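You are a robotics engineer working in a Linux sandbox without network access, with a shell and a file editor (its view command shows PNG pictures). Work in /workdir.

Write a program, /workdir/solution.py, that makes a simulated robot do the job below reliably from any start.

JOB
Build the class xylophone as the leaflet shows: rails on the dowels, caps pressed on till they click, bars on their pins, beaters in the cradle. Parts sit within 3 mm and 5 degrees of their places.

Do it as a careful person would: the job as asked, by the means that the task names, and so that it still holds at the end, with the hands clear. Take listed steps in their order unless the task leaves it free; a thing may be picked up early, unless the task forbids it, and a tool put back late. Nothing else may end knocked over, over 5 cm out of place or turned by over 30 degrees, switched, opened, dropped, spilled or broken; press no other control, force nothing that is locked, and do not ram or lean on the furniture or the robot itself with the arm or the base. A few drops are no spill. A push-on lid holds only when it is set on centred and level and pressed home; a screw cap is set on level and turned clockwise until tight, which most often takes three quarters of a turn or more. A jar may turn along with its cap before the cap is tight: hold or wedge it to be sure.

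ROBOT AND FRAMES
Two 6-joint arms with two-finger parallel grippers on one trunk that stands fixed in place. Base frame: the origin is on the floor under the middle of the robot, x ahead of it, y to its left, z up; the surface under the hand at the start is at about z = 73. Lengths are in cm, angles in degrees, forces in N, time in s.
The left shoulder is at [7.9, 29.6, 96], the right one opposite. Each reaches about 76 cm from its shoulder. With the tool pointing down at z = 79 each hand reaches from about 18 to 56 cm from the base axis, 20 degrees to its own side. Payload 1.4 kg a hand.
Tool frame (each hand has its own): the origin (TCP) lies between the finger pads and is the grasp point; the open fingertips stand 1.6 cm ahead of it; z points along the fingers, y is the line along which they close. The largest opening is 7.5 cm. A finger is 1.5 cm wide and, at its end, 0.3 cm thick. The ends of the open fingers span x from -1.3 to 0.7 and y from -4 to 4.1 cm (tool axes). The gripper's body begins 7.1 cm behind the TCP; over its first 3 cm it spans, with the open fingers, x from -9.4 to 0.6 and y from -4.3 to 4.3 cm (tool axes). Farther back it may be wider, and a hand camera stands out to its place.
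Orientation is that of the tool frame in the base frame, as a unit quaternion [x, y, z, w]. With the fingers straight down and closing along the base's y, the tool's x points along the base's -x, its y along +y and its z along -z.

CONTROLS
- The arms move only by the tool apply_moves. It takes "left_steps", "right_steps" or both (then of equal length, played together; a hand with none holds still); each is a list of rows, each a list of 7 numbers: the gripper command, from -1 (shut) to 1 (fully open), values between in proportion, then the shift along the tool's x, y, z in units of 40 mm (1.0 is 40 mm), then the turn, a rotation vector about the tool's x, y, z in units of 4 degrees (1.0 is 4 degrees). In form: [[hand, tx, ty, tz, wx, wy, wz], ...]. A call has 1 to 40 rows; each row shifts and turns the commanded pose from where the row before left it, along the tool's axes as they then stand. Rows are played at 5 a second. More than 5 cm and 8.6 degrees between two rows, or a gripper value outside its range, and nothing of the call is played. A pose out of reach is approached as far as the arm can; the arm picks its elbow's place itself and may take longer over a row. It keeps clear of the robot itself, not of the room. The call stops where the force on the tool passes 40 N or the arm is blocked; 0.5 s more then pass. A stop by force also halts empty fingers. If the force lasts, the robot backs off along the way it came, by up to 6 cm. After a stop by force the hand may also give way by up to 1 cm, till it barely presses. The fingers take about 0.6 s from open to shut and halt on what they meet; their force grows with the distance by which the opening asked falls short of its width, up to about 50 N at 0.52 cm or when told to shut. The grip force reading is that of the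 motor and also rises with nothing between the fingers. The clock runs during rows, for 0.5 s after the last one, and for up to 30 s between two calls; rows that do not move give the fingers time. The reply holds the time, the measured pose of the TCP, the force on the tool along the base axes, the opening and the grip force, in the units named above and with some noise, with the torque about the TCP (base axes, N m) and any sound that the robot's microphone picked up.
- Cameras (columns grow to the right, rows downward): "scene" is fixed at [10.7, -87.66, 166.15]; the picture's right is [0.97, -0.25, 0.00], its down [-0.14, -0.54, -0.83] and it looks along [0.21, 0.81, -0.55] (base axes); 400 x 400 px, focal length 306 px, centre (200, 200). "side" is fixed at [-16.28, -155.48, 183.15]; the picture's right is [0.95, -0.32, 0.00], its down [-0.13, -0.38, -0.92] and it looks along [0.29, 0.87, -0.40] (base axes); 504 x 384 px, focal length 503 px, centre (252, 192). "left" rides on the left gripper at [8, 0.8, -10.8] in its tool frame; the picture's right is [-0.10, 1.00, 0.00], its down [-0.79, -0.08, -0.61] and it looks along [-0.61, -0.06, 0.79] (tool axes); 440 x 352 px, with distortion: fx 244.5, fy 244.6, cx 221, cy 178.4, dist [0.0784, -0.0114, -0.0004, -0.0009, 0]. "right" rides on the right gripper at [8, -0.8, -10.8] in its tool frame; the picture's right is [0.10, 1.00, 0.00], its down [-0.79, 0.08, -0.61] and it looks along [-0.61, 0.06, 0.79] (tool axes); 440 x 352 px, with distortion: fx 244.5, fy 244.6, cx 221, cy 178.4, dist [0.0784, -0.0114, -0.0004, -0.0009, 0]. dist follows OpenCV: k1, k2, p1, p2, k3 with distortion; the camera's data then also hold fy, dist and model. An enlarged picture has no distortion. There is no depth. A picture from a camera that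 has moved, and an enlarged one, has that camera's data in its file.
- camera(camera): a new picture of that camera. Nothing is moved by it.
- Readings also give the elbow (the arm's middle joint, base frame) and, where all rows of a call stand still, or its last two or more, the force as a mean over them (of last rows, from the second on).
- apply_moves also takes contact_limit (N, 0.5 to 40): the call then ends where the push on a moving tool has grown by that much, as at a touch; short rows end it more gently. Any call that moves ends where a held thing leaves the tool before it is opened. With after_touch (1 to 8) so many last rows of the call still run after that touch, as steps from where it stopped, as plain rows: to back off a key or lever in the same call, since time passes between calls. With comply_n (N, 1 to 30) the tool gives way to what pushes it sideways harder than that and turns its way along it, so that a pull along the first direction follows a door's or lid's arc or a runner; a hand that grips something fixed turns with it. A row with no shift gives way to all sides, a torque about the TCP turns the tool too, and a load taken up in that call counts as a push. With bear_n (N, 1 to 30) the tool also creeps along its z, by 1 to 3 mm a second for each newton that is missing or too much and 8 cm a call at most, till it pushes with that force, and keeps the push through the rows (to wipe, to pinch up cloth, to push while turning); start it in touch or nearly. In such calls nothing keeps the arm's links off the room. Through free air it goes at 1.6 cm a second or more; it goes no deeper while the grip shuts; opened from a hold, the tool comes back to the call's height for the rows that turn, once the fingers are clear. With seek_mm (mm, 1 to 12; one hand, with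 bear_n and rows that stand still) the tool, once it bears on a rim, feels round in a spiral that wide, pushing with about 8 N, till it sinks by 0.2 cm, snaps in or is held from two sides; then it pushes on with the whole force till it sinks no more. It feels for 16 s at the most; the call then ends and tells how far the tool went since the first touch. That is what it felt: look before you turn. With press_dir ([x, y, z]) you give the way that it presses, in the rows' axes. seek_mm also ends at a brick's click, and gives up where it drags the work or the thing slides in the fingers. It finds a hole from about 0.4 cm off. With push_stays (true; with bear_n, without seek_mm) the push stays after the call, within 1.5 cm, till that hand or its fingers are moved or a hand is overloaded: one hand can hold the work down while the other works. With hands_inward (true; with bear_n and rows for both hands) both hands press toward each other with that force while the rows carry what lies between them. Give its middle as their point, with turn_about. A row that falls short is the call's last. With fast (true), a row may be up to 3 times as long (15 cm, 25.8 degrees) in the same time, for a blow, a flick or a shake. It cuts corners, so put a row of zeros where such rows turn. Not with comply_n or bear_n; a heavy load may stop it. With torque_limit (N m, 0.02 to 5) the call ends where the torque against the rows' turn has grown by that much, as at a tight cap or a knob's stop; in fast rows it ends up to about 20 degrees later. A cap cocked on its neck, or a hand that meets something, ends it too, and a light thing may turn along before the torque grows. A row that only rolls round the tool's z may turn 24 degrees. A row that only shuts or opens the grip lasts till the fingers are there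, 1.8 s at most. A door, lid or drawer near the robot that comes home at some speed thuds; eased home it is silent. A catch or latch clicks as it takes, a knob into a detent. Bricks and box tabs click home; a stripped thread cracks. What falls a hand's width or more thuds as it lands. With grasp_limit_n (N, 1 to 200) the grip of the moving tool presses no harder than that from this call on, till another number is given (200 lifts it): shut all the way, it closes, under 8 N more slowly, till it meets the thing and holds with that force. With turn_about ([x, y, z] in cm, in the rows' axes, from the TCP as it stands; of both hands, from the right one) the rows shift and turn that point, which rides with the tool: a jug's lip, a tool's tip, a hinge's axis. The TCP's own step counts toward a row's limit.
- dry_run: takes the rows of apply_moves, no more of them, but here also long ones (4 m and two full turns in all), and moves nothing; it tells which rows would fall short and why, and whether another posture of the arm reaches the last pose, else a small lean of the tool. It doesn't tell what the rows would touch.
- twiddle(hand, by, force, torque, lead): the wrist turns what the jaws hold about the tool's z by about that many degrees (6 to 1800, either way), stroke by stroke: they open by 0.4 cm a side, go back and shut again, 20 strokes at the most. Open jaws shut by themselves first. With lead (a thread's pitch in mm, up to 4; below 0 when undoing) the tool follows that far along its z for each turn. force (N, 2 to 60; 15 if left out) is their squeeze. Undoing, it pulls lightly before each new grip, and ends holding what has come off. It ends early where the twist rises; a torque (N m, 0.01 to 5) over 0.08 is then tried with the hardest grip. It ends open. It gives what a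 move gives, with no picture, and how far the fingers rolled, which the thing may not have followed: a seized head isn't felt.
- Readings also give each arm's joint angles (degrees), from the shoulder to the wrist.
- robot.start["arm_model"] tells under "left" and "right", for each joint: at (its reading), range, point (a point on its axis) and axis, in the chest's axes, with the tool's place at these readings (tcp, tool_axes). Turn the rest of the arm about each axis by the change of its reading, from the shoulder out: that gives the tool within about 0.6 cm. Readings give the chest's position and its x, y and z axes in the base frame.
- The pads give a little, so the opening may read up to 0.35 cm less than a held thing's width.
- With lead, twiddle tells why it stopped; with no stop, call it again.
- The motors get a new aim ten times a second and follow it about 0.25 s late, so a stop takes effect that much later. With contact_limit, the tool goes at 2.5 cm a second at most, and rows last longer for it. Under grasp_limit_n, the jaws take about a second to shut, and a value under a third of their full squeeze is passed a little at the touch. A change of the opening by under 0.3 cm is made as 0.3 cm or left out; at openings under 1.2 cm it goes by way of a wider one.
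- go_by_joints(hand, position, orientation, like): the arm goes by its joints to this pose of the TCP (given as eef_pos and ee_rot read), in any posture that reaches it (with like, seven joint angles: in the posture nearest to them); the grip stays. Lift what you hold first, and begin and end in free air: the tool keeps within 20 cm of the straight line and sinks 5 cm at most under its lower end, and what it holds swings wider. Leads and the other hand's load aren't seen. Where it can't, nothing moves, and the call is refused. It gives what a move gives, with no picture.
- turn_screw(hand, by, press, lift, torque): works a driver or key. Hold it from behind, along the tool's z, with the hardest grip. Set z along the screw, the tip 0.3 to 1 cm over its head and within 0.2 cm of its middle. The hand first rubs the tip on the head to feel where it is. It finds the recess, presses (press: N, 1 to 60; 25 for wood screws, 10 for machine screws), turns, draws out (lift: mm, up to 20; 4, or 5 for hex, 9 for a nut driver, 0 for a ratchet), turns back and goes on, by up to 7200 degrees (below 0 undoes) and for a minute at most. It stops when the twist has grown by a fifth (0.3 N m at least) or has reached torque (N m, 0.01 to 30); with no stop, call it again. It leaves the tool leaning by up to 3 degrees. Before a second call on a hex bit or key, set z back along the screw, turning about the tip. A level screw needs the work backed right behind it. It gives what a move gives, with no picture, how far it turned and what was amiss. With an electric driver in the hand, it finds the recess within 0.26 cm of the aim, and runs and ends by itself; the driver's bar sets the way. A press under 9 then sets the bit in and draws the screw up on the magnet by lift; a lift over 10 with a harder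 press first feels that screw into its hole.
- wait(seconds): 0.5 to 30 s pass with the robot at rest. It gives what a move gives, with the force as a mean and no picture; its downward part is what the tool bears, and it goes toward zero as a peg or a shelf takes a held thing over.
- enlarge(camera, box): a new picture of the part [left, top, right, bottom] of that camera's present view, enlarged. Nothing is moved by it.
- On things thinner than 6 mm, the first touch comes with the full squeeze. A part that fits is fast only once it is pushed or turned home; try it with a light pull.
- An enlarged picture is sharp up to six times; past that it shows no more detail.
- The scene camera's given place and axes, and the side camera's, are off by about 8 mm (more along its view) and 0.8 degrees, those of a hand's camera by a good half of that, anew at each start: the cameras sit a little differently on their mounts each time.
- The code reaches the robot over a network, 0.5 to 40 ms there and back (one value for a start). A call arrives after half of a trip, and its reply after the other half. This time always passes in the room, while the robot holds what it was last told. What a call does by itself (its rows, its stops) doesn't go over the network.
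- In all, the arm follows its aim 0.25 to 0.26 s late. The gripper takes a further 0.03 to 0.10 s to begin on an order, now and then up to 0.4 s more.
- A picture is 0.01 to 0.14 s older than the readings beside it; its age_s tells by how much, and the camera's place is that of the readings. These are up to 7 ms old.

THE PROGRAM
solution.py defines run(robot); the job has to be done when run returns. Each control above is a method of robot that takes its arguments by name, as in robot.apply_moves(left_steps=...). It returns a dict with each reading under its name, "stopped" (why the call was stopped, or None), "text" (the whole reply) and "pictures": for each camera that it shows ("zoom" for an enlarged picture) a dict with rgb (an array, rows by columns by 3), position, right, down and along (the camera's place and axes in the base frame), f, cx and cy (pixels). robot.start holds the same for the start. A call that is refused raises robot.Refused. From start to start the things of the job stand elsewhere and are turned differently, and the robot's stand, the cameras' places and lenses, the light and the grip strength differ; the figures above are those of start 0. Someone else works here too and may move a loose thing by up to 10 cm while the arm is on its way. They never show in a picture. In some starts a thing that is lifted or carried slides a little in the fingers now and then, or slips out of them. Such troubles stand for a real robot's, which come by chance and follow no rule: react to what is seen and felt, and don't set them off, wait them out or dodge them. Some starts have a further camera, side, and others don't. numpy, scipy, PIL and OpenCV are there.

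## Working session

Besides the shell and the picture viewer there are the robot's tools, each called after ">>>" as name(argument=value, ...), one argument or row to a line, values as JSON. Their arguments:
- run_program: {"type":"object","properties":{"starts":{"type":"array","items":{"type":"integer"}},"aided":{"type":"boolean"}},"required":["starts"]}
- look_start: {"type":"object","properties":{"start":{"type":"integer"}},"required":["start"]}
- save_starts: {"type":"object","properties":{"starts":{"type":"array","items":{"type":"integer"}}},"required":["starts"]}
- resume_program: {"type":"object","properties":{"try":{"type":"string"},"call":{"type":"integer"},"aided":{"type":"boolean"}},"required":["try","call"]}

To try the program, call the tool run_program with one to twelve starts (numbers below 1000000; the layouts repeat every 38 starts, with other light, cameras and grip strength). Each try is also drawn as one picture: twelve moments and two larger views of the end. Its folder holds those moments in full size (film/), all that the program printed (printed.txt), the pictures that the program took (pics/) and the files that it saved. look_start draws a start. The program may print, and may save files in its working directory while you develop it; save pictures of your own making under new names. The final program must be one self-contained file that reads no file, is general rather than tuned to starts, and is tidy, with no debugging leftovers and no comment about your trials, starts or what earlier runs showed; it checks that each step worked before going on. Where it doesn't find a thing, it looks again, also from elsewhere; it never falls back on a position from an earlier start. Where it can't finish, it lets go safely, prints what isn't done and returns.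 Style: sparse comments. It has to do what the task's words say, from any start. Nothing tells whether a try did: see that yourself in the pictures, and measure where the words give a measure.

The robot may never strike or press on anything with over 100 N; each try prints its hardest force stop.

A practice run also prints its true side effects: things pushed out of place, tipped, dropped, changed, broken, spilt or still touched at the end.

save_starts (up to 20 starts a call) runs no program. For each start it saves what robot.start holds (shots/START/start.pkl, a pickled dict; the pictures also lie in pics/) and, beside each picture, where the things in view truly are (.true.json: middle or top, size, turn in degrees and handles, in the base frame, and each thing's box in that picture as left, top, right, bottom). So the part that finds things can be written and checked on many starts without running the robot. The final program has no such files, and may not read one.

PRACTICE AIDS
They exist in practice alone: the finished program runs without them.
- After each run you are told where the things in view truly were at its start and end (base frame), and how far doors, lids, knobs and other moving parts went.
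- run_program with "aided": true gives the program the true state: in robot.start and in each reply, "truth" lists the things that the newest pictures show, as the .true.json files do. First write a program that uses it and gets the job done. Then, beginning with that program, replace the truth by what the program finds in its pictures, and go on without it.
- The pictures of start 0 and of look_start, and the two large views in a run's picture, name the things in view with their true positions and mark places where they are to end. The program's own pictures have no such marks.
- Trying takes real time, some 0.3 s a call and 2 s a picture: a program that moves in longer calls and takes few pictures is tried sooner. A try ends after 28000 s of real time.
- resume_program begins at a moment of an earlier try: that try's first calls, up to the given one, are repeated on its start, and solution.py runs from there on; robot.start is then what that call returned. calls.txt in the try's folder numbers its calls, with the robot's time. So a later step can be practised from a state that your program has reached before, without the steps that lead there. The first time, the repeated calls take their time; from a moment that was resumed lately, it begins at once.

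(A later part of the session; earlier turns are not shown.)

```bash
cd /workdir; cat src/e_kit.py
```

```text
# ---------------------------------------------------------------- the parts and where they are

TABLE = 73.0
PITCHES = np.arange(-50, 51, 5) * DEG
PAD = 1.25


def spins(axis, degrees):
    return np.array([pose(R=rot(axis * a * DEG)) for a in degrees])


def stances(poses, *degrees):
    """Poses, each with how far a part may be rolled, tipped and turned from it."""
    return [(T, degrees) for T in poses]


class Grips(namedtuple("Grips", "pose width square cost spares")):
    """One grip or many: the tool's pose in the part's axes, the width pinched, whether the pads lie flat on the part,
    what speaks against it, and how far each finger stands off before it shuts."""

    def only(self, which):
        return Grips(*(column[which] for column in self))


class Part:
    """A part: T is its pose (None while unknown), mark its plainest spot and patch the size of what shows in its colour.

    ups are its own directions that can point up on a flat top, and stances the turns from which it is looked for.
    rests are the ways to let it go on a flat top, the most useful first.
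    pinches lists where the fingers may close on it: middle, axis, width, how far past they reach, and a cost;
    spare is how far each stands off it before.
    guide is the height over its place at which it meets its pins or dowels; keys are the points that meet them.
    """

    def __init__(self, kind):
        self.kind, self.T, self.last, self.fitted = kind, None, None, False
        self.turns, self.rolls, self.colour, self.spare = spins(Z, (0, 180)), None, "red", 0.75
        if kind == "rail":
            self.shape, self.keys, self.mark = rail_shape(), np.outer((1, -1), X * RAIL_HOLE), Z * RAIL_TOP / 2
            self.pinches = [(np.array([i * PIN_PITCH, 0, 2.3]), X, PIN_PITCH + 0.38, 0.6, cost)
                            for i, cost in ((0, 0.5), (1, 0.1), (-1, 0.1), (2, 0.2), (-2, 0.2))]
            self.guide, self.patch, self.spare = DOWEL_TOP - WALL_TOP, (33.5, 1.14), 0.5
            self.ups = spins(X, (0, 90, -90, 115, -115, 135, -135))[:, 2, :3]
            self.stances = stances(spins(X, (0, 90, -90)), 0, 0, 2) + stances(spins(X, (30, -30, 120, -120)), 20, 4, 2)
            rests = [spins(X, (20, -20, 35, -35)), spins(X, (90, -90)), spins(X, (100, -100))]
        elif kind == "cap":
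            self.shape, self.keys, self.mark = cap_shape(), np.zeros((1, 3)), Z * CAP_TOP / 2
            self.turns, self.rolls = spins(Z, range(0, 360, 15)), Z
            self.pinches = [(apply(T, (x, 0, z)), T[:3, 1], 1.56, 0.55, cost) for T in self.turns[:12]
                            for x, z, cost in ((0, 0.85, 0), (0.25, 1.25, 1.5), (-0.25, 1.25, 1.5))]
            self.pinches.append((self.mark, Z, CAP_TOP, 0.45, 0.5))
            self.guide, self.patch, self.colour = DOWEL_TOP - WALL_TOP - RAIL_TOP, (1.56, 1.56), "black"
            self.ups = [Z, X, -X, -Z]
            self.stances = stances(spins(Y, (0, 180)), 0, 0, 0) + stances(spins(Z, range(0, 360, 90)) @ spins(Y, [90]), 0, 0, 25)
            rests = [spins(Y, (angle, -angle)) for angle in (20, 90, 112)] + [spins(Y, [180])]
        elif kind == "beater":
            self.shape, self.keys, self.mark = beater_shape(), np.outer((1, -1), X * 7.5), X * 9.9
            self.turns, self.rolls = spins(X, (0, 10, -10, 20, -20)), X
            self.pinches = [(X * x, Y, 1.1, 0.62, 0.03 * abs(x - 2)) for x in (2, -1, -4, 5)]
            self.guide, self.patch = 1.0, (2.4, 2.4)
            self.ups, rests = [Z, rot(Y * 1.9 * DEG) @ Z], []
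            self.stances = stances(spins(Z, range(0, 360, 40)), 0, 8, 14)
        else:
            length = bar_length(BARS.index(kind))
            self.shape, self.keys = bar_shape(BARS.index(kind)), np.outer((1, -1), X * 0.553 * length / 2)
            self.mark = Z * BAR_TOP / 2
            self.pinches = [(self.mark + X * x, axis, width, 0.25, 0.25 * abs(x))
                            for x in (0, 2, -2, 4.5, -4.5) for axis, width in ((Y, 2.48), (Z, BAR_TOP))]
            self.guide, self.patch, self.colour = PIN_TOP - FELT_TOP, (length, 2.48), kind
            self.ups = [Z, Y, -Y, -Z]
            self.stances = stances(spins(X, (0, 90)), 0, 0, 3) + stances(spins(X, (20, -20, 60, -60)), 14, 14, 3)
            rests = [spins(X, (25, -25, 50, -50)), spins(Y, (80, -80)), spins(X, (90, -90)), spins(X, [180])]
        self.shades = [self.colour] + ["felt"] * (self.colour == "red")
        self.name = kind + " bar" if kind in BARS else kind
        points = np.vstack([s.edges[:, 0] for s in self.shape])
        self.cloud = points[np.unique(np.rint(points / 0.5), axis=0, return_index=True)[1]]
        self.soles = self.cloud[self.cloud[:, 2] < 1.45]
        if kind == "cap":
            self.soles = self.mark + 0.79 * np.r_[np.eye(3), -np.eye(3)]
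        self.rests = [np.array([self.lying(T) for T in way]) for way in [spins(Y, [-1.9 * (kind == "beater")])] + rests]

    @property
    def firm(self):
        return self.fitted and self.kind in ("rail", "cap")

    def lose(self, near=None):
        self.T, self.fitted, self.last = None, False, self.T[:3, 3] if near is None else near

    def misses(self, T, target):
        """How far its keys are, when it is at T, from theirs at the target."""
        return apply(T, self.keys) - apply(target, self.keys)

    def about(self, T, turn):
        """T turned about the part's mark, in its own axes."""
        return T @ pose(self.mark) @ pose(R=rot(turn)) @ pose(-self.mark)

    def lying(self, T):
        """The pose with T's tilt that it gets when it is tipped over its lowest point on a flat top."""
        R = rot(-Z * np.arctan2(-T[0, 1], T[1, 1]) if self.kind == "cap" else -Z * yaw_of(T) * (T[2, 0] ** 2 < 0.9)) @ T[:3, :3]
        lowest = self.cloud[(self.cloud @ R[2]).argmin()]
        return pose(lowest * (1, 1, 0) - R @ lowest, R)

    def tilt(self, T):
        """The turn, in its own axes, that would lay it as on a flat top."""
        return np.cross(max(self.ups, key=lambda up: up @ T[2, :3]), T[2, :3])

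    def level(self, T):
        return np.linalg.norm(self.tilt(T)) < 3 * DEG

    def upright(self, T):
        return self.level(T) and T[2, 2] > 0.9

    def unsteady(self, relief, poses):
        """What speaks against it lying at these poses: a half that hangs in the air, or points sunk in something."""
        soles = self.soles[::1 + len(self.soles) // 70]
        gaps = relief.gaps(poses, soles[:, None], 0.1)
        air = np.maximum(*(gaps[:, (soles[:, 0] - 0.4 * self.mark[0]) * half > -0.6].min(1) for half in (1, -1)))
        sunk = np.clip(-gaps - 0.15, 0, 1.5)
        return 0.1 * (np.clip(air - 0.15, 0, 2) + sunk.max(1)) + 0.3 * sunk.mean(1)

    def unrolled(self, T):
        """T with a round part's y laid level."""
        if self.kind == "beater":
            return self.about(T, -X * np.arctan2(T[2, 1], T[2, 2]))
        return self.about(T, Z * np.arctan2(T[2, 1], T[2, 0])) if self.kind == "cap" and abs(T[2, 2]) < 0.99 else T

    def doubt(self, T):
        """How far off a pose at which it was seen may be."""
        turn = 8 if self.kind == "cap" else 3
        return spread((0.3, 0.3, 0.08), (0.5, 0.5, turn)) if self.level(T) else spread(0.2, (4, turn, turn), T)

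    def askew(self, up):
        """Level pinches across a rolled bar or rail, which meet it at two edges."""
        y = unit(np.cross(up, X))
        corners = np.vstack([s.corners for s in self.shape[:2]]) - self.mark
        across, heights = corners @ y, corners @ unit(up - up[0] * X)
        depth = -min(heights[side * across > (side * across).max() - 0.1].max() for side in (1, -1))
        middle = self.mark + y * (across.max() + across.min()) / 2
        return [(middle + X * i * PIN_PITCH, y, np.ptp(across), np.clip(depth + 0.25, 0.25, 0.9), 1 + 0.3 * abs(i))
                for i in (0, 1, -1)]

    def grips(self, T):
        """The grips that pinch it when it lies at T."""
        grips, up, pinches = [], T[2, :3], self.pinches
        if self.rolls is None and (min(abs(up[1:])) > 0.26 or self.kind == "rail" and up[2] < 0.5):
            pinches = pinches + self.askew(up)
        for (k, (middle, axis, width, depth, cost)), sign in itertools.product(enumerate(pinches), (1, -1)):
            if abs(axis @ up) < 0.3:
                y = sign * axis
                down = unit((up @ y) * y - up)
                for pitch in PITCHES:
                    z = rot(-y * pitch) @ down
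                    pad = middle - down * (0.35 * np.cos(pitch) + 0.6 * abs(np.sin(pitch)) - depth)
                    grip = pose(pad - PAD * z, np.c_[np.cross(y, z), y, z])
                    if self.kind != "rail" or (apply(grip, FINGER_END)[:, 2].min() > 1.3 if axis is X else abs(z[0]) < 0.3):
                        grips.append((grip, width, k < len(self.pinches), cost + 2 * abs(axis @ up), (0.1, 0.1)))
        return Grips(*map(np.array, zip(*grips or [(T, 1, False, np.inf, (0, 0))])))


def finger_cloud(backs):
    """Points on a finger, so far back from its end, with its pad at y = 0."""
    points = []
    for back in backs:
        far, thick = -0.65 - 0.75 * back, max(0.3 + 0.18 * back, 0.46 * back - 0.5)
        for share in np.linspace(0, 1, 5 + int(1.5 * back)):
            points += [(0.62 + share * (far - 0.7), y, 1.6 - back) for y in (0, thick * (1 - 0.7 * share))]
    return np.array(points)


FINGER_END, MIRROR = finger_cloud(np.r_[0:3:0.4]), np.array([[(1, 1, 1)], [(1, -1, 1)]])


@functools.lru_cache
def hand_cloud(gap, ends=True):
    """Points on the fingers, the gripper's body and its camera, in the tool's axes."""
    fingers = (finger_cloud(np.r_[0 if ends else 3:9:0.75]) + Y * gap / 2) * MIRROR
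    body = itertools.product(np.linspace(-9.4, 1, 8), np.linspace(-5, 5, 7), (-7, -11, -16))
    camera = np.array(list(itertools.product((-2.4, -0.8, 0.8, 2.4), (-3, -1.5, 0, 1.5, 3), (0.3, -2.6))))
    return np.vstack([*fingers, list(body), camera @ rot(-Y * 38 * DEG).T + (8, 0, -10.8)])


class Relief:
    """How high a scene reaches over each spot of the table."""

    CELL, CORNER, SIZE = 0.1, np.array([5, -75]), np.array([950, 1500])

    def __init__(self, scene):
        self.tops = {0: np.zeros(self.SIZE, np.float32)}
        for solid, T in ((solid, T) for solids, T in scene for solid in solids):
            cells = self.cells(apply(T, solid.corners))
            area = tuple(map(slice, cells.min(0), cells.max(0) + 1))
            x, y = (index * self.CELL + corner for index, corner in zip(np.ogrid[area], self.CORNER))
            top, bottom = np.inf, -np.inf
            for a, b, c, d in solid.planes @ inv(T):
                height = (a * x + d + b * y).astype(np.float32) / np.float32(-c if abs(c) > 1e-6 else -1e-6)
                top, bottom = (np.minimum(top, height), bottom) if c > -1e-6 else (top, np.maximum(bottom, height))
            self.tops[0][area] = np.maximum(self.tops[0][area], np.where(top > bottom, top, 0))

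    def cells(self, points):
        return np.clip(np.rint((points[..., :2] - self.CORNER) / self.CELL).astype(int), 0, self.SIZE - 1)

    def gaps(self, poses, points, margin=0):
        """For each pose, how far these points stay over all that lies within the margin around them."""
        if margin not in self.tops:
            self.tops[margin] = cv2.dilate(self.tops[0], np.ones((2 * round(margin / self.CELL) + 1,) * 2))
        P = points.reshape(-1, 3) @ np.swapaxes(poses[..., :3, :3], -1, -2) + poses[..., None, :3, 3]
        gaps = P[..., 2] - self.tops[margin][tuple(np.moveaxis(self.cells(P), -1, 0))]
        return gaps.reshape(poses.shape[:-2] + points.shape[:-1]).min(-1)


class Kit:
    """The box on its board (T), and the parts."""

    def __init__(self):
        self.T, self.box, self.board = None, box_shape(), board_shape()
        self.parts = [Part(kind) for kind in ("rail",) * 2 + ("cap",) * 4 + BARS + ("beater",) * 2]
        leaflet = [(x + lean * z, y, z) for x, lean in ((14.5, 0.36), (40, 0)) for y in (-23, 23) for z in (-1.2, 32)]
        self.around = [block((-60, 60), (-90, 90), (-5, -BOARD_THICKNESS), "table"), Solid(leaflet, "paper")]

    def steps(self):
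        """The leaflet's steps, in order: the kind of part and its place in the box's axes."""
        for a, b in (DOWELS[:2], DOWELS[2:]):
            yield "rail", flat((a[0] + b[0]) / 2, 0, WALL_TOP, np.arctan2(a[1] - b[1], a[0] - b[0]))
        for x, y in DOWELS:
            yield "cap", flat(x, y, WALL_TOP + RAIL_TOP)
        for i, colour in enumerate(BARS):
            yield colour, flat(MIDDLE, (3.5 - i) * BAR_PITCH, WALL_TOP + FELT_TOP)
        for x in NOTCHES:
            yield "beater", flat(x, 0, CRADLE_AXIS, -90 * DEG)

    def landmarks(self):
        """What stands firmly enough to tell where a camera is."""
        return [(self.box + self.board, self.T)] + [(p.shape, p.T) for p in self.parts if p.firm]

    def others(self, *but):
        return [(p.shape, p.T) for p in self.parts if p.T is not None and not p.firm and p not in but]

    def obstacles(self, but=None):
        return self.landmarks() + self.others(but) + [(self.around, self.T)]

    def likely(self, part, T, eye):
        """What a rough pose seen from eye may stand for: the part lying level on something, or leaning on something."""
        relief, tilt, poses = Relief(self.obstacles(part)), part.tilt(T), []
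        if np.linalg.norm(tilt) < 20 * DEG:
            level, slides = part.about(T, tilt), np.arange(-2, 2, 0.03)
            slid = np.array([shifted(level, unit(apply(T, part.mark) - eye) * slide) for slide in slides])
            gaps = np.abs(relief.gaps(slid, part.soles)) + part.unsteady(relief, slid)
            if gaps.min() < 0.12:
                poses.append(slid[(gaps + 0.03 * np.abs(slides)).argmin()])
        ground = apply(T, part.cloud)[:, 2] - relief.gaps(T, part.cloud[:, None], 0.3)
        return poses + [T] * bool(np.ptp(ground) > 0.3 and not (poses and part.level(T)))

    def rests(self, part, point):
        """A beater's pose on the board's rest, if its head is about at that point."""
        poses = [self.T @ flat(0, side * REST_Y, REST_AXIS) for side in (1, -1)] * (part.kind == "beater")
        return [T for T in poses if np.linalg.norm((apply(T, part.mark) - point)[:2]) < 3.5]

    def spots(self, part, rest):
        """Poses at which the part can be let go at this tilt: on the bare board, or a rail across the box."""
        grid = itertools.product(np.arange(-17, 8, 3), np.arange(-33, 34, 3), np.arange(-180, 180, 30) * DEG)
        spots, cloud = np.array([flat(x, y, 0, yaw) for x, y, yaw in grid]), part.cloud[::5]
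        points = np.einsum("nij,kj->nki", spots[:, :2, :3], np.r_[cloud, apply(rest, cloud)]) + spots[:, None, :2, 3]
        edge = 0.8 if part.kind == "rail" else 2.0
        free = (np.abs(points - (-4.3, 0)) < (16.5 - edge, 38 - edge)).all((1, 2))
        free &= (np.abs(points) > (12.3, 18.3)).any(2).all(1)
        spots, points = spots[free], points[free]
        others = [apply(inv(self.T) @ p.T, p.cloud)[:, :2] for p in self.parts if p.T is not None and p is not part]
        spots = spots[cKDTree(np.vstack(others + [(0, 0)])).query(points, distance_upper_bound=2)[0].min(1) > 1.5]
        if part.kind == "rail":
            spots = np.vstack([spots, flat(MIDDLE, 0, WALL_TOP, 90 * DEG) @ part.turns])
        return self.T @ spots @ rest
```

```bash
cd /workdir; cat src/f_plan.py
```

```text
# ---------------------------------------------------------------- choosing arms, grips and ways

Move = namedtuple("Move", "cost arm grip target")
HOVER = 4.5
OUTERMOST = np.array([(-9.4, 5, -7, 1), (-9.4, -5, -7, 1), (9.7, 3, -9.1, 1), (9.7, -3, -9.1, 1)])


def effort(arm, T):
    """How awkward these tool poses are for the arm, with the lift above them; infinite out of reach."""
    q = arm.cal.joints(np.array([T, T + HOVER * np.outer((0, 0, 1, 0), (0, 0, 0, 1))]))
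    least, stretch = slack(arm.side, q).min(0), np.clip(-q[..., 2].min(0) / (30 * DEG) - 1, 0, None)
    lean = np.arccos(np.clip(-T[..., 2, 2], -1, 1))
    height = (T[..., 2, :] @ OUTERMOST.T).min(-1) - TABLE
    cost = (lean / (33 * DEG)) ** 3 + 1.5 * np.clip(1 - least / (15 * DEG), 0, 1) ** 2 + 2 * stretch ** 2
    cost += 0.6 * np.abs(T[..., 2, 0] + 0.2) + 2 * (height < BOARD_THICKNESS + 0.6)
    return np.where((least > 1.5 * DEG) & (lean < 52 * DEG) & (height > 0.6), cost, np.inf)


def room(relief, poses, widths, spares=(-0.1, 0.1, 0.3, 0.5, 0.8, 1.1, 1.5)):
    """For each tool pose on a part of that width, how far each finger can stand off it; -1 where the hand doesn't fit."""
    free, widths = np.zeros((len(poses), 2, len(spares)), bool), np.broadcast_to(np.round(widths, 2), len(poses))
    for width in set(widths):
        same, ends = widths == width, (FINGER_END + np.outer(np.add(spares, width / 2), Y)[:, None]) * MIRROR[:, None]
        free[same] = relief.gaps(poses[same], ends) > -0.1
        free[same] &= relief.gaps(poses[same], hand_cloud(width + 1, False), 0.5)[:, None, None] > 0.6
    return np.r_[-1, spares][np.cumprod(free, -1).sum(-1)]


def hidden(arm, T, point):
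    """Whether the robot's plate hides the point from the camera, at these tool poses."""
    back = inv(arm.cal.base(arm.cal.x))
    (x, _, z), point = np.moveaxis((back @ T @ arm.eye)[..., :3, 3], -1, 0), apply(back, point) - 1.3 * X
    return (x - point[0]) * (PLATE.high[2] - point[2]) < (PLATE.high[0] - point[0]) * np.maximum(z - point[2], PLATE.high[2] - point[2])


def takes(relief, arm, part, T, shunned=()):
    """The grips with which the arm can take the part at T; those that were tried before count for less."""
    grips = part.grips(T)
    grips.cost[:] += effort(arm, T @ grips.pose) + 1.5 * hidden(arm, T @ grips.pose, apply(T, part.mark))
    grips.cost[:] += sum(0.5 * np.exp(-((grips.pose - G) ** 2).sum((1, 2)) / 0.1) for other, G in shunned if other is arm)
    grips = grips.only(np.isfinite(grips.cost))
    free = room(relief, T @ grips.pose, grips.width)
    grips.cost[:] += 2 * np.clip(1 - free.min(1) / 1.1, 0, None) ** 2
    return grips._replace(spares=np.clip(free / 2, 0.1, part.spare)).only(free.min(1) > -1)


def best_move(relief, options, targets):
    """The easiest way to one of the targets with one of the arms' grips, or None."""
    moves = []
    for arm, grips in options:
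        table = grips.cost + effort(arm, targets[:, None] @ grips.pose)
        t, g = np.unravel_index(np.argsort(table, None)[:min(np.isfinite(table).sum(), 600)], table.shape)
        fitting = room(relief, targets[t] @ grips.pose[g], grips.width[g], [0.1]).min(1) > 0
        for t, g in zip(t[fitting][:1], g[fitting]):
            moves.append(Move(table[t, g], arm, grips.only(g), targets[t]))
    return min(moves, key=lambda move: move.cost, default=None)


def reach_costs(options, spots):
    """For each spot, the least effort of one of the arms' grips there, with that grip's own cost."""
    best = np.full(len(spots), np.inf)
    for arm, grips in options:
        grips = grips.only(np.argsort(grips.cost)[:min(np.isfinite(grips.cost).sum(), 160)])
        best = np.minimum(best, (grips.cost + effort(arm, spots[:, None] @ grips.pose)).min(1, initial=np.inf))
    return best


def plan(kit, arms, part, targets, shunned=()):
    """The next move toward one of the targets: there at once, or to a spot on the board where the part lies better.

    Where it will stay as it is set down, a further move has to lead on from there.
    """
    relief, best, goals = Relief(kit.obstacles(part)), None, targets
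    options = [(arm, takes(relief, arm, part, part.T, shunned)) for arm in arms]
    if part.T[2, 2] > 0.5:
        best = best_move(relief, [(arm, grips.only(grips.square)) for arm, grips in options], targets)
    for level, rests in enumerate(part.rests):
        if level and part.upright(part.T) or best and (level > 1 or best.cost < 3.5):
            break
        stays, spots, ranks = part.level(rests[0]), [], []
        for rest in rests:
            spots.append(kit.spots(part, rest))
            ranks.append(reach_costs(options, spots[-1]))
            if stays:
                grips = part.grips(rest)
                ends = [grips._replace(cost=grips.cost + effort(arm, goals[:, None] @ grips.pose).min(0)) for arm in arms]
                ranks[-1] += reach_costs(zip(arms, ends), spots[-1])
        spots = np.vstack(spots)
        ranks = np.hstack(ranks) + 0.01 * np.linalg.norm(spots[:, :3, 3] - part.T[:3, 3], axis=1)
        for k in np.argsort(ranks)[:min(np.isfinite(ranks).sum(), 25)]:
            if best and ranks[k] + 2 >= best.cost:
                break
            first, cost = best_move(relief, options, spots[k][None]), 2 if stays else 4
            if first and stays:
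                second = best_move(relief, [(arm, takes(relief, arm, part, spots[k])) for arm in arms], goals)
                cost += second.cost if second else np.inf
            if first and first.cost + cost < (best.cost if best else np.inf):
                best = first._replace(cost=first.cost + cost)
        goals = np.vstack([goals, np.random.default_rng(0).permutation(spots)[:60]])
    return best


def nearest_spot(kit, arm):
    """Where the arm can most easily set down what it holds: level if it can, else at its present tilt."""
    part, relief = arm.holds, Relief(kit.obstacles(arm.holds))
    for lift, rest in itertools.product((0, 0.5, 1.2), (part.rests[0][0], part.lying(arm.T @ inv(arm.grip)))):
        spots = pose(Z * lift) @ kit.spots(part, rest)
        costs = effort(arm, spots @ arm.grip) + 0.03 * np.linalg.norm(spots[:, :3, 3] - arm.T[:3, 3], axis=1)
        spots = spots[np.argsort(costs)[:np.isfinite(costs).sum()]]
        for spot in spots[room(relief, spots @ arm.grip, arm.gap, [0.5]).min(1) > 0]:
            return spot
    raise Trouble(f"there is no room to set the {part.name} down")


def view(arm, point, height):
    """A tool pose that high over the point from which the camera sees it past the fingers; None if out of reach."""
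    bearing = np.arctan2(point[1] - 30 * arm.side, point[0] - 6)
    angles = np.array(list(itertools.product(np.arange(-75, 76, 15), np.arange(-35, 41, 5)))) * DEG
    poses = np.array([tool((0, 0, point[2] + height), yaw, pitch) for yaw, pitch in angles])
    cameras = poses @ arm.eye
    rays = cameras[:, :3, :3] @ (0, -0.25, 1)
    poses[:, :2, 3] = (point - cameras[:, :3, 3] + rays * (cameras[:, 2, 3:] - point[2]) / rays[:, 2:])[:, :2]
    cost = np.abs(angles - (0.3 * bearing, 0)) @ (0.4, 1)
    cost += sum(hidden(arm, poses, point - X * back) for back in (0, 3, 6))
    cost[arm.slack(poses) < 5 * DEG] = np.inf
    return poses[cost.argmin()] if np.isfinite(cost).any() else None


def route(kit, arm, goal):
    """Tool poses from here to the goal: up, across as low as is safe, and down."""
    start, part = arm.T, arm.holds
    cloud, relief = hand_cloud(round(max(arm.gap, arm.opening), 1))[::2], Relief(kit.obstacles(part))
    if part:
        cloud = np.vstack([cloud, apply(inv(arm.grip), part.cloud)])
    least = min(arm.slack(start), arm.slack(goal), 1 * DEG) - 0.5 * DEG
    for height in np.arange(min(start[2, 3], goal[2, 3]), 104, 1.5):
        up, down = arm.ascent(start, height), arm.ascent(goal, height)[::-1]
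        a, b = up[-1], down[0]
        qa, qb = arm.cal.joints(np.array([a, b]))
        length = np.linalg.norm(b[:3, 3] - a[:3, 3])
        rows = max(length / 3.5, np.abs(qb - qa).max() / (6.5 * DEG)) / (0.5 if part else 0.7)
        shares = 0.5 - 0.5 * np.cos(np.linspace(0, np.pi, int(rows) + 2))
        arc = np.array([arm.cal.tool(q) for q in qa + np.outer(shares, qb - qa)])
        chord = a[:3, 3] + np.outer(shares, b[:3, 3] - a[:3, 3])
        for bulge in ((0, 0, 0), (1, 1, 0), (1, 1, 1)):
            across = arc.copy()
            across[:, :3, 3] = chord + bulge * (arc[:, :3, 3] - chord)
            path, lowest = up[1:] + list(across) + down[1:], (cloud @ across[:, 2, :3].T + across[:, 2, 3]).min()
            if lowest > kit.T[2, 3] + 2.6 and relief.gaps(across, cloud, 1.3).min() > 1.3:
                if arm.slack(np.array(path)).min() > least:
                    return path
    raise Trouble("no free way for the arm")
```

```bash
cd /workdir; cat src/g_eyes.py
```

```text
# ---------------------------------------------------------------- looking

class Eyes:
    """Keeps the arms' calibrations and the parts' poses up to date from the hands' cameras."""

    def __init__(self, kit):
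        self.kit = kit

    def hand(self, arm, T, held=True):
        scene = [(hand_shade(round(arm.gap, 1)), T), ([PLATE], T @ inv(arm.T) @ arm.cal.base(arm.cal.x))]
        return scene + [(arm.holds.shape, T @ inv(arm.grip))] if held and arm.holds else scene

    def find_camera(self, arm):
        """Finds how the camera sits on the hand, from the open fingertips in its picture."""
        gap, here = round(arm.gap, 1), np.eye(4)
        pic = arm.photo(apply(arm.T, Z * 0.5), 2.4)
        match = Match([pic], arm.mount, [(fingertips(gap), here)], [], arm.mount[:3, 3], spread(0.45, 0.4),
                      [(hand_shade(gap, False), here)])
        return match.share, inv(match.moved(here)) @ arm.mount

    def find_box(self, arm):
        """Looks for the box's brown from above and sets the arm's calibration roughly by it; tells whether it is seen."""
        pic, camera = arm.photo(), arm.T @ arm.eye
        x, y = np.mgrid[10:90:0.5, -60:60:0.5]
        P = apply(inv(camera), np.dstack([x, y, np.full_like(x, TABLE + 3.5)]))
        uv, free = pic.project(P), render(pic, camera, self.hand(arm, arm.T))[0] != "hand"
        seen = pic.inside(uv) & (P[..., 2] > 5) & (sample(ndimage.minimum_filter(free, 15).astype(np.float32), uv) > 0.5)
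        light, red, yellow = np.moveaxis(sample(pic.tones, uv), -1, 0)
        bright = seen & (light >= np.percentile(light[seen], 70))
        light, red, yellow = (a - np.median(a[bright]) for a in (light, red, yellow))
        brown = (light < -0.3) & (red > 0.12) & (red < 0.75) & (yellow > 0)
        evidence = np.where(brown, 1, np.where(light < -0.3, -0.3, -1)).astype(np.float32) * seen
        best, grid = (300, None), np.dstack([*np.mgrid[-22:22.1:0.5, -22:22.1:0.5], np.zeros((89, 89))])
        for yaw in np.arange(-30, 31, 5) * DEG:
            outside = (np.abs(grid @ rot(Z * yaw))[..., :2] - (10.8, 16.75)).max(-1)
            kernel = np.where(outside < 0, 1, -0.7 * (outside < 2.5)).astype(np.float32)
            score = cv2.filter2D(evidence, -1, kernel, borderType=cv2.BORDER_CONSTANT) / 4 - 60 * abs(yaw)
            k = np.unravel_index(score.argmax(), score.shape)
            if score[k] > best[0]:
                best = score[k], flat(x[k], y[k], TABLE + BOARD_THICKNESS, yaw)
        box = best[1]
        if box is None:
            return False
        if self.kit.T is None:
            self.kit.T = pose(box[:3, 3])
        H = np.eye(6)
        H[:3, 3:] = np.cross(box[:3, 3] - arm.T[:3, 3], np.eye(3))
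        H = H[[0, 1, 5]] / np.array([[1.5], [1.5], [5 * DEG]])
        arm.cal.learn(arm.q, self.kit.T @ inv(box) @ arm.T, H.T @ H)
        return self.find_arm(arm, [pic])

    def find_arm(self, arm, pics):
        """Finds where the tool truly is, from the box, the board and the fitted parts in its pictures.

        The farther that is from where it should be, the more edges have to speak for it.
        """
        best = None
        for extra in (spread(0.08, 0.2), spread(0.6, 2)):
            T, cov = arm.T, 2 * arm.cal.doubt(arm.q) + extra
            for _ in range(3):
                match = Match(pics, T @ arm.eye, self.kit.landmarks(), self.hand(arm, T), T[:3, 3], cov,
                              self.kit.others(arm.holds))
                T, cov = inv(match.moved(np.eye(4))) @ T, spread(0.3, 1)
                if np.linalg.norm(match.shift * (1, 1, 1, 20, 20, 20)) < 0.6 or match.count < 80:
                    break
            surprise = arm.cal.surprise(arm.q, T, match.info)
            if match.share > 0.5 and match.count > min(25 + 4 * surprise, 130) and (not best or match.count > 1.15 * best[0]):
                best = match.count, T, match.info
                if match.share > 0.7:
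                    break
        if best:
            arm.cal.learn(arm.q, *best[1:])
        return bool(best)

    def look(self, arm, point=None, zoom=2.5):
        arm.settle()
        pics = [arm.photo()] + ([] if point is None else [arm.photo(point, zoom)])
        self.find_arm(arm, pics)
        return pics

    def match(self, arm, pics, part, T, cov):
        """The part's pose near T that suits the pictures best, and the share of its outline seen there."""
        held = part is arm.holds
        others = self.kit.landmarks() + self.kit.others(part, arm.holds) + self.hand(arm, arm.T, not held)
        pivot = apply(arm.T, Z * PAD) if held else apply(T, part.mark)
        match = Match(pics, arm.T @ arm.eye, [(part.shape, T)], others, pivot, cov)
        if part.rolls is not None:
            axis = T[:3, :3] @ part.rolls
            match.shift[3:] -= (match.shift[3:] @ axis) * axis
        return match.moved(T), match.share * (match.count >= 10)

    def patches(self, arm, pic, part):
        """Patches of the part's colour that nothing known explains, each as points just over the ground there."""
        camera = arm.T @ arm.eye
        expected, ground = render(pic, camera, self.kit.obstacles(part) + self.hand(arm, arm.T))
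        rays = pic.rays(np.indices(pic.size).T.astype(float)) @ camera[:3, :3].T
        reach = (ground + 0.8 - camera[2, 3]) / np.minimum(rays[..., 2], -0.01)
        size, mask = np.maximum(reach, 1) * (rays @ camera[:3, 2]) / pic.f, likeness(pic, expected, part.colour)
        free = ~ndimage.binary_dilation(np.isin(expected, part.shades + ["hand"]), iterations=3)
        if part.kind == "cap":
            mask = blobs(pic.rgb, 0.85 / size) & free
        else:
            mask = ndimage.binary_closing((mask > 0) & free, iterations=2)
        if part.kind == "rail":
            mask |= (likeness(pic, expected, "wood") > 0) & ndimage.binary_erosion(expected == "table", iterations=3) & free
        elif part.kind != "cap":
            core = ndimage.distance_transform_edt(ndimage.binary_fill_holes(mask)) * size > (0.7 if part.kind == "beater" else 0.35)
            mask &= ndimage.distance_transform_edt(~core) * size < 0.8 if core.any() else False
        labels, count = ndimage.label(mask)
        for pixels in sorted((labels == k + 1 for k in range(count)), key=lambda pixels: -pixels.sum()):
            level = np.percentile(np.where(expected == "paper", self.kit.T[2, 3], ground)[pixels], 80) + 0.8
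            P = camera[:3, 3] + rays[pixels] * (level - camera[2, 3]) / rays[pixels][:, 2:]
            if len(P) > 3 and np.isin(expected[pixels], ("", "paper")).mean() < 0.5 and max(16, self.kit.T[0, 3] - 28) < P[:, 0].mean() < 85:
                yield P

    def hunt(self, arm, pic, part, P):
        """Poses at which the part would show as the patch P, the likeliest first. Each stance breeds its own."""
        middle, (variances, axes), length = P.mean(0), np.linalg.eigh(np.cov(P[:, :2].T)), part.patch[0]
        across, along = np.sqrt(12 * np.maximum(variances, 0))
        if across > 1.5 * part.patch[1] + 1 or along > 1.3 * length + 1 or along < 0.25 * length * (part.kind != "cap"):
            return []
        camera, rng = arm.T @ arm.eye, np.random.default_rng(0)
        contour = Contour(pic, camera, part, self.kit.obstacles(part) + self.hand(arm, arm.T))
        relief = Relief(self.kit.obstacles(part))
        sight, tips = middle - camera[:3, 3], np.array([tip for _, tip in part.stances])
        starts = flat(*middle, np.arctan2(axes[1, 1], axes[0, 1])) @ np.array([T for T, _ in part.stances])
        scale = np.c_[np.tile((0.3 + max(length - along, 0) / 2.5, 0.3, 1.5), (len(tips), 1)), tips * DEG][:, None]
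        genes, groups = rng.normal(size=(len(tips), 400, 6)), np.arange(len(tips))[:, None]
        for size in 0.35 * 0.8 ** np.arange(12):
            d = (genes * scale).reshape(-1, 6)
            poses = np.repeat(starts, genes.shape[1], 0)
            poses[:, :3, 3] += d[:, :2] @ np.c_[axes[:, ::-1].T, (0, 0)] + d[:, 2:3] * unit(sight)
            poses[:, :3, :3] = Rotation.from_euler("z", d[:, 5:]).as_matrix() @ poses[:, :3, :3] @ Rotation.from_euler("xy", d[:, 3:5]).as_matrix()
            poses = poses @ pose(-part.mark)
            scores = contour.scores(poses, round(max(max(0.7 * size, 0.04) * pic.f / np.linalg.norm(sight), 1)))
            scores -= part.unsteady(relief, poses)
            order = np.argsort(-scores.reshape(len(tips), -1))[:, :12]
            best, picks = genes[groups, order], rng.integers(12, size=(3, 130))
            mixed = best[:, picks[0] // 2] + 0.6 * (best[:, picks[1]] - best[:, picks[2]])
            genes = np.hstack([best, mixed + 0.5 * size * rng.normal(size=mixed.shape)])
        found = poses.reshape(len(tips), -1, 4, 4)[groups, order][:, 0]
        best = scores.reshape(len(tips), -1).max(1) + 0.04 * ~tips[:, :2].any(1)
        order = [k for k in np.argsort(-best)[:3] if best[k] > best.max() - 0.08]
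        return [(part.unrolled(found[k]), best[k]) for k in dict.fromkeys([0] + order) if best[k] > max(best.max() - 0.25, 0.25)]

    def faced(self, arm, pics, part, T):
        """T, or for a bar T turned over: as its letters or their lack show, else as it was thought to lie."""
        if part.kind not in BARS:
            return T
        if part.T is not None and T[:3, 2] @ part.T[:3, 2] < -0.5:
            T = part.about(T, X * np.pi)
        back, prints = inv(arm.T @ arm.eye), []
        toward = unit(inv(back @ T)[:3, 3] - part.mark)[2]
        scene = [(solids, back @ P) for solids, P in self.kit.obstacles(part) + self.hand(arm, arm.T)]
        letter = np.c_[np.mgrid[-0.62:0.62:9j, -0.62:0.62:9j].reshape(2, -1).T, np.full(81, BAR_TOP * (toward > 0))]
        for end in (1, -1) * bool(abs(toward) > 0.3):
            P = apply(back @ T, letter + X * end * (part.patch[0] / 2 - 1.35))
            if (cast(scene, unit(P))[0] > np.linalg.norm(P, axis=1) - 0.3).all():
                for pic in [pic for pic in pics if pic.inside(pic.project(P), 2).all()][-1:]:
                    seen = np.log(sample(pic.rgb, pic.project(P)[None])[0] + 14.0)
                    prints.append(np.ptp(np.percentile(seen, (10, 90), 0), axis=0).max() * (1.5 if part.kind == "pink" else 1))
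        wrong = prints and (max(prints) < 0.26 if toward > 0 else max(prints) > 0.42)
        return part.about(T, X * np.pi) if wrong else T

    def filled(self, arm, pic, part, T, reach):
        """For each pixel that should show the part's colour when it is at T, whether that colour is within reach."""
        camera, scene = arm.T @ arm.eye, self.kit.obstacles(part) + self.hand(arm, arm.T)
        expected, heights = render(pic, camera, scene + [(part.shape, T)])
        own = np.isin(expected, part.shades) & (heights > render(pic, camera, scene)[1])
        own &= ~ndimage.binary_dilation(expected == "hand", iterations=6)
        return ndimage.maximum_filter(likeness(pic, expected, part.colour), 2 * reach + 1)[own] > 0.3

    def plausible(self, arm, pic, part, T):
        """Whether most of the part, at T, is in the picture and clear of the hand, and a bar's colour fills it."""
        back = inv(arm.T @ arm.eye)
        P, hand = apply(back @ T, part.cloud), [(solids, back @ H) for solids, H in self.hand(arm, arm.T)]
        if np.mean(pic.inside(pic.project(P)) & (cast(hand, unit(P))[0] > np.linalg.norm(P, axis=1))) < 0.5:
            return False
        fill = self.filled(arm, pic, part, T, 1) if part.kind in BARS else [1]
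        return sum(fill) > 0.75 * len(fill)

    def detect(self, arm, pics, part):
        """The part's likeliest pose anywhere in the first picture, and how well it is seen there."""
        best, most, eye = (None, 0), 0, (arm.T @ arm.eye)[:3, 3]
        patches = list(itertools.islice(self.patches(arm, pics[0], part), 4))
        if part.T is not None:
            patches.sort(key=lambda P: np.linalg.norm(P.mean(0) - apply(part.T, part.mark)))
        for P in patches:
            for T in self.kit.rests(part, P.mean(0)):
                close = [pics[0], arm.photo(apply(T, part.mark), 4.5)]
                found, share = self.match(arm, close, part, T, spread((0.5, 0.2, 0.1), 0.3))
                if share > 0.65:
                    return found, 1
            close = [arm.photo(P.mean(0), 4.5)] if part.kind == "cap" else pics
            for rough, score in self.hunt(arm, close[0], part, P):
                for T in self.kit.likely(part, rough, eye):
                    found, share = self.match(arm, close, part, T, part.doubt(T))
                    worth = share + (2 if part.kind == "cap" else 0.5) * score + 0.18 * part.level(T)
                    if worth > most and self.plausible(arm, pics[0], part, found):
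                        sure = share + 0.15 if part.kind == "cap" else max(share, 0.45 * share + 0.55 * score)
                        best, most = (self.faced(arm, close, part, found), sure), worth
            if best[1] > 0.8:
                break
        return best

    def gone(self, arm, pic, part):
        """Whether the picture plainly shows the part's spot, with neither its colour nor its outline."""
        camera, mark = arm.T @ arm.eye, apply(part.T, part.mark)
        if not pic.inside(pic.project(apply(inv(camera), mark)), 10) or unit(mark - camera[:3, 3])[2] > -0.6:
            return False
        fill = self.filled(arm, pic, part, part.T, 3)
        if len(fill) < 100 or fill.mean() > 0.4:
            return False
        return self.match(arm, [pic], part, part.T, part.doubt(part.T))[1] < 0.5

    def scan(self, arm, pics, least=0.78):
        """Forgets the loose parts that have gone from their spots, and looks for all whose poses are unknown."""
        parts, absent = [p for p in self.kit.parts if not p.fitted and p is not arm.holds], set()
        for part in parts:
            if part.T is not None and self.gone(arm, pics[0], part):
                part.lose()
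        for part in parts:
            if part.T is None and part.kind not in absent:
                T, share = self.detect(arm, pics, part)
                if share > least:
                    part.T = T
                else:
                    absent.add(part.kind)

    def see_lying(self, arm, part, around=False):
        """Looks at a part where it is thought to lie, and with around at the others too; tells whether it is seen."""
        pics = self.look(arm, apply(part.T, part.mark))
        T, share = self.match(arm, pics, part, part.T, part.doubt(part.T))
        if share < 0.75 or around and not part.upright(T):
            other, sure = self.detect(arm, pics, part)
            near = sure and np.linalg.norm(apply(other, part.mark) - apply(T, part.mark)) < 2
            if sure > min(max(share + 0.1, 0.65), 0.8) and (near or share < 0.55):
                T, share = other, sure
        elif around:
            T = self.faced(arm, pics, part, T)
        if share > 0.5:
            part.T = T
        if around:
            self.scan(arm, pics)
        return share > 0.5 and part.T is not None

    def see_held(self, arm, target):
        """Looks at how the part sits between the fingers, and at its target; tells whether it is held."""
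        part, point = arm.holds, apply(arm.T, Z * PAD)
        if part.kind == "rail":
            point = min(apply(target, part.keys + Z * 2), key=lambda key: np.linalg.norm(key - point))
        pics, held = self.look(arm, point), arm.T @ inv(arm.grip)
        T, share = self.match(arm, pics, part, held, spread((0.08, 0.06, 0.08), (0.7, 1.2, 0.7), arm.T))
        if share < 0.8:
            slide = spread((0.6, 0.1, 0.6), (2, 12, 2), arm.T)
            other, better = self.match(arm, pics, part, self.match(arm, pics, part, held, slide)[0], 0.2 * slide)
            if better > share + 0.1:
                T, share = other, better
        if share > 0.5:
            arm.grip = inv(T) @ arm.T
        return share > 0.5
```

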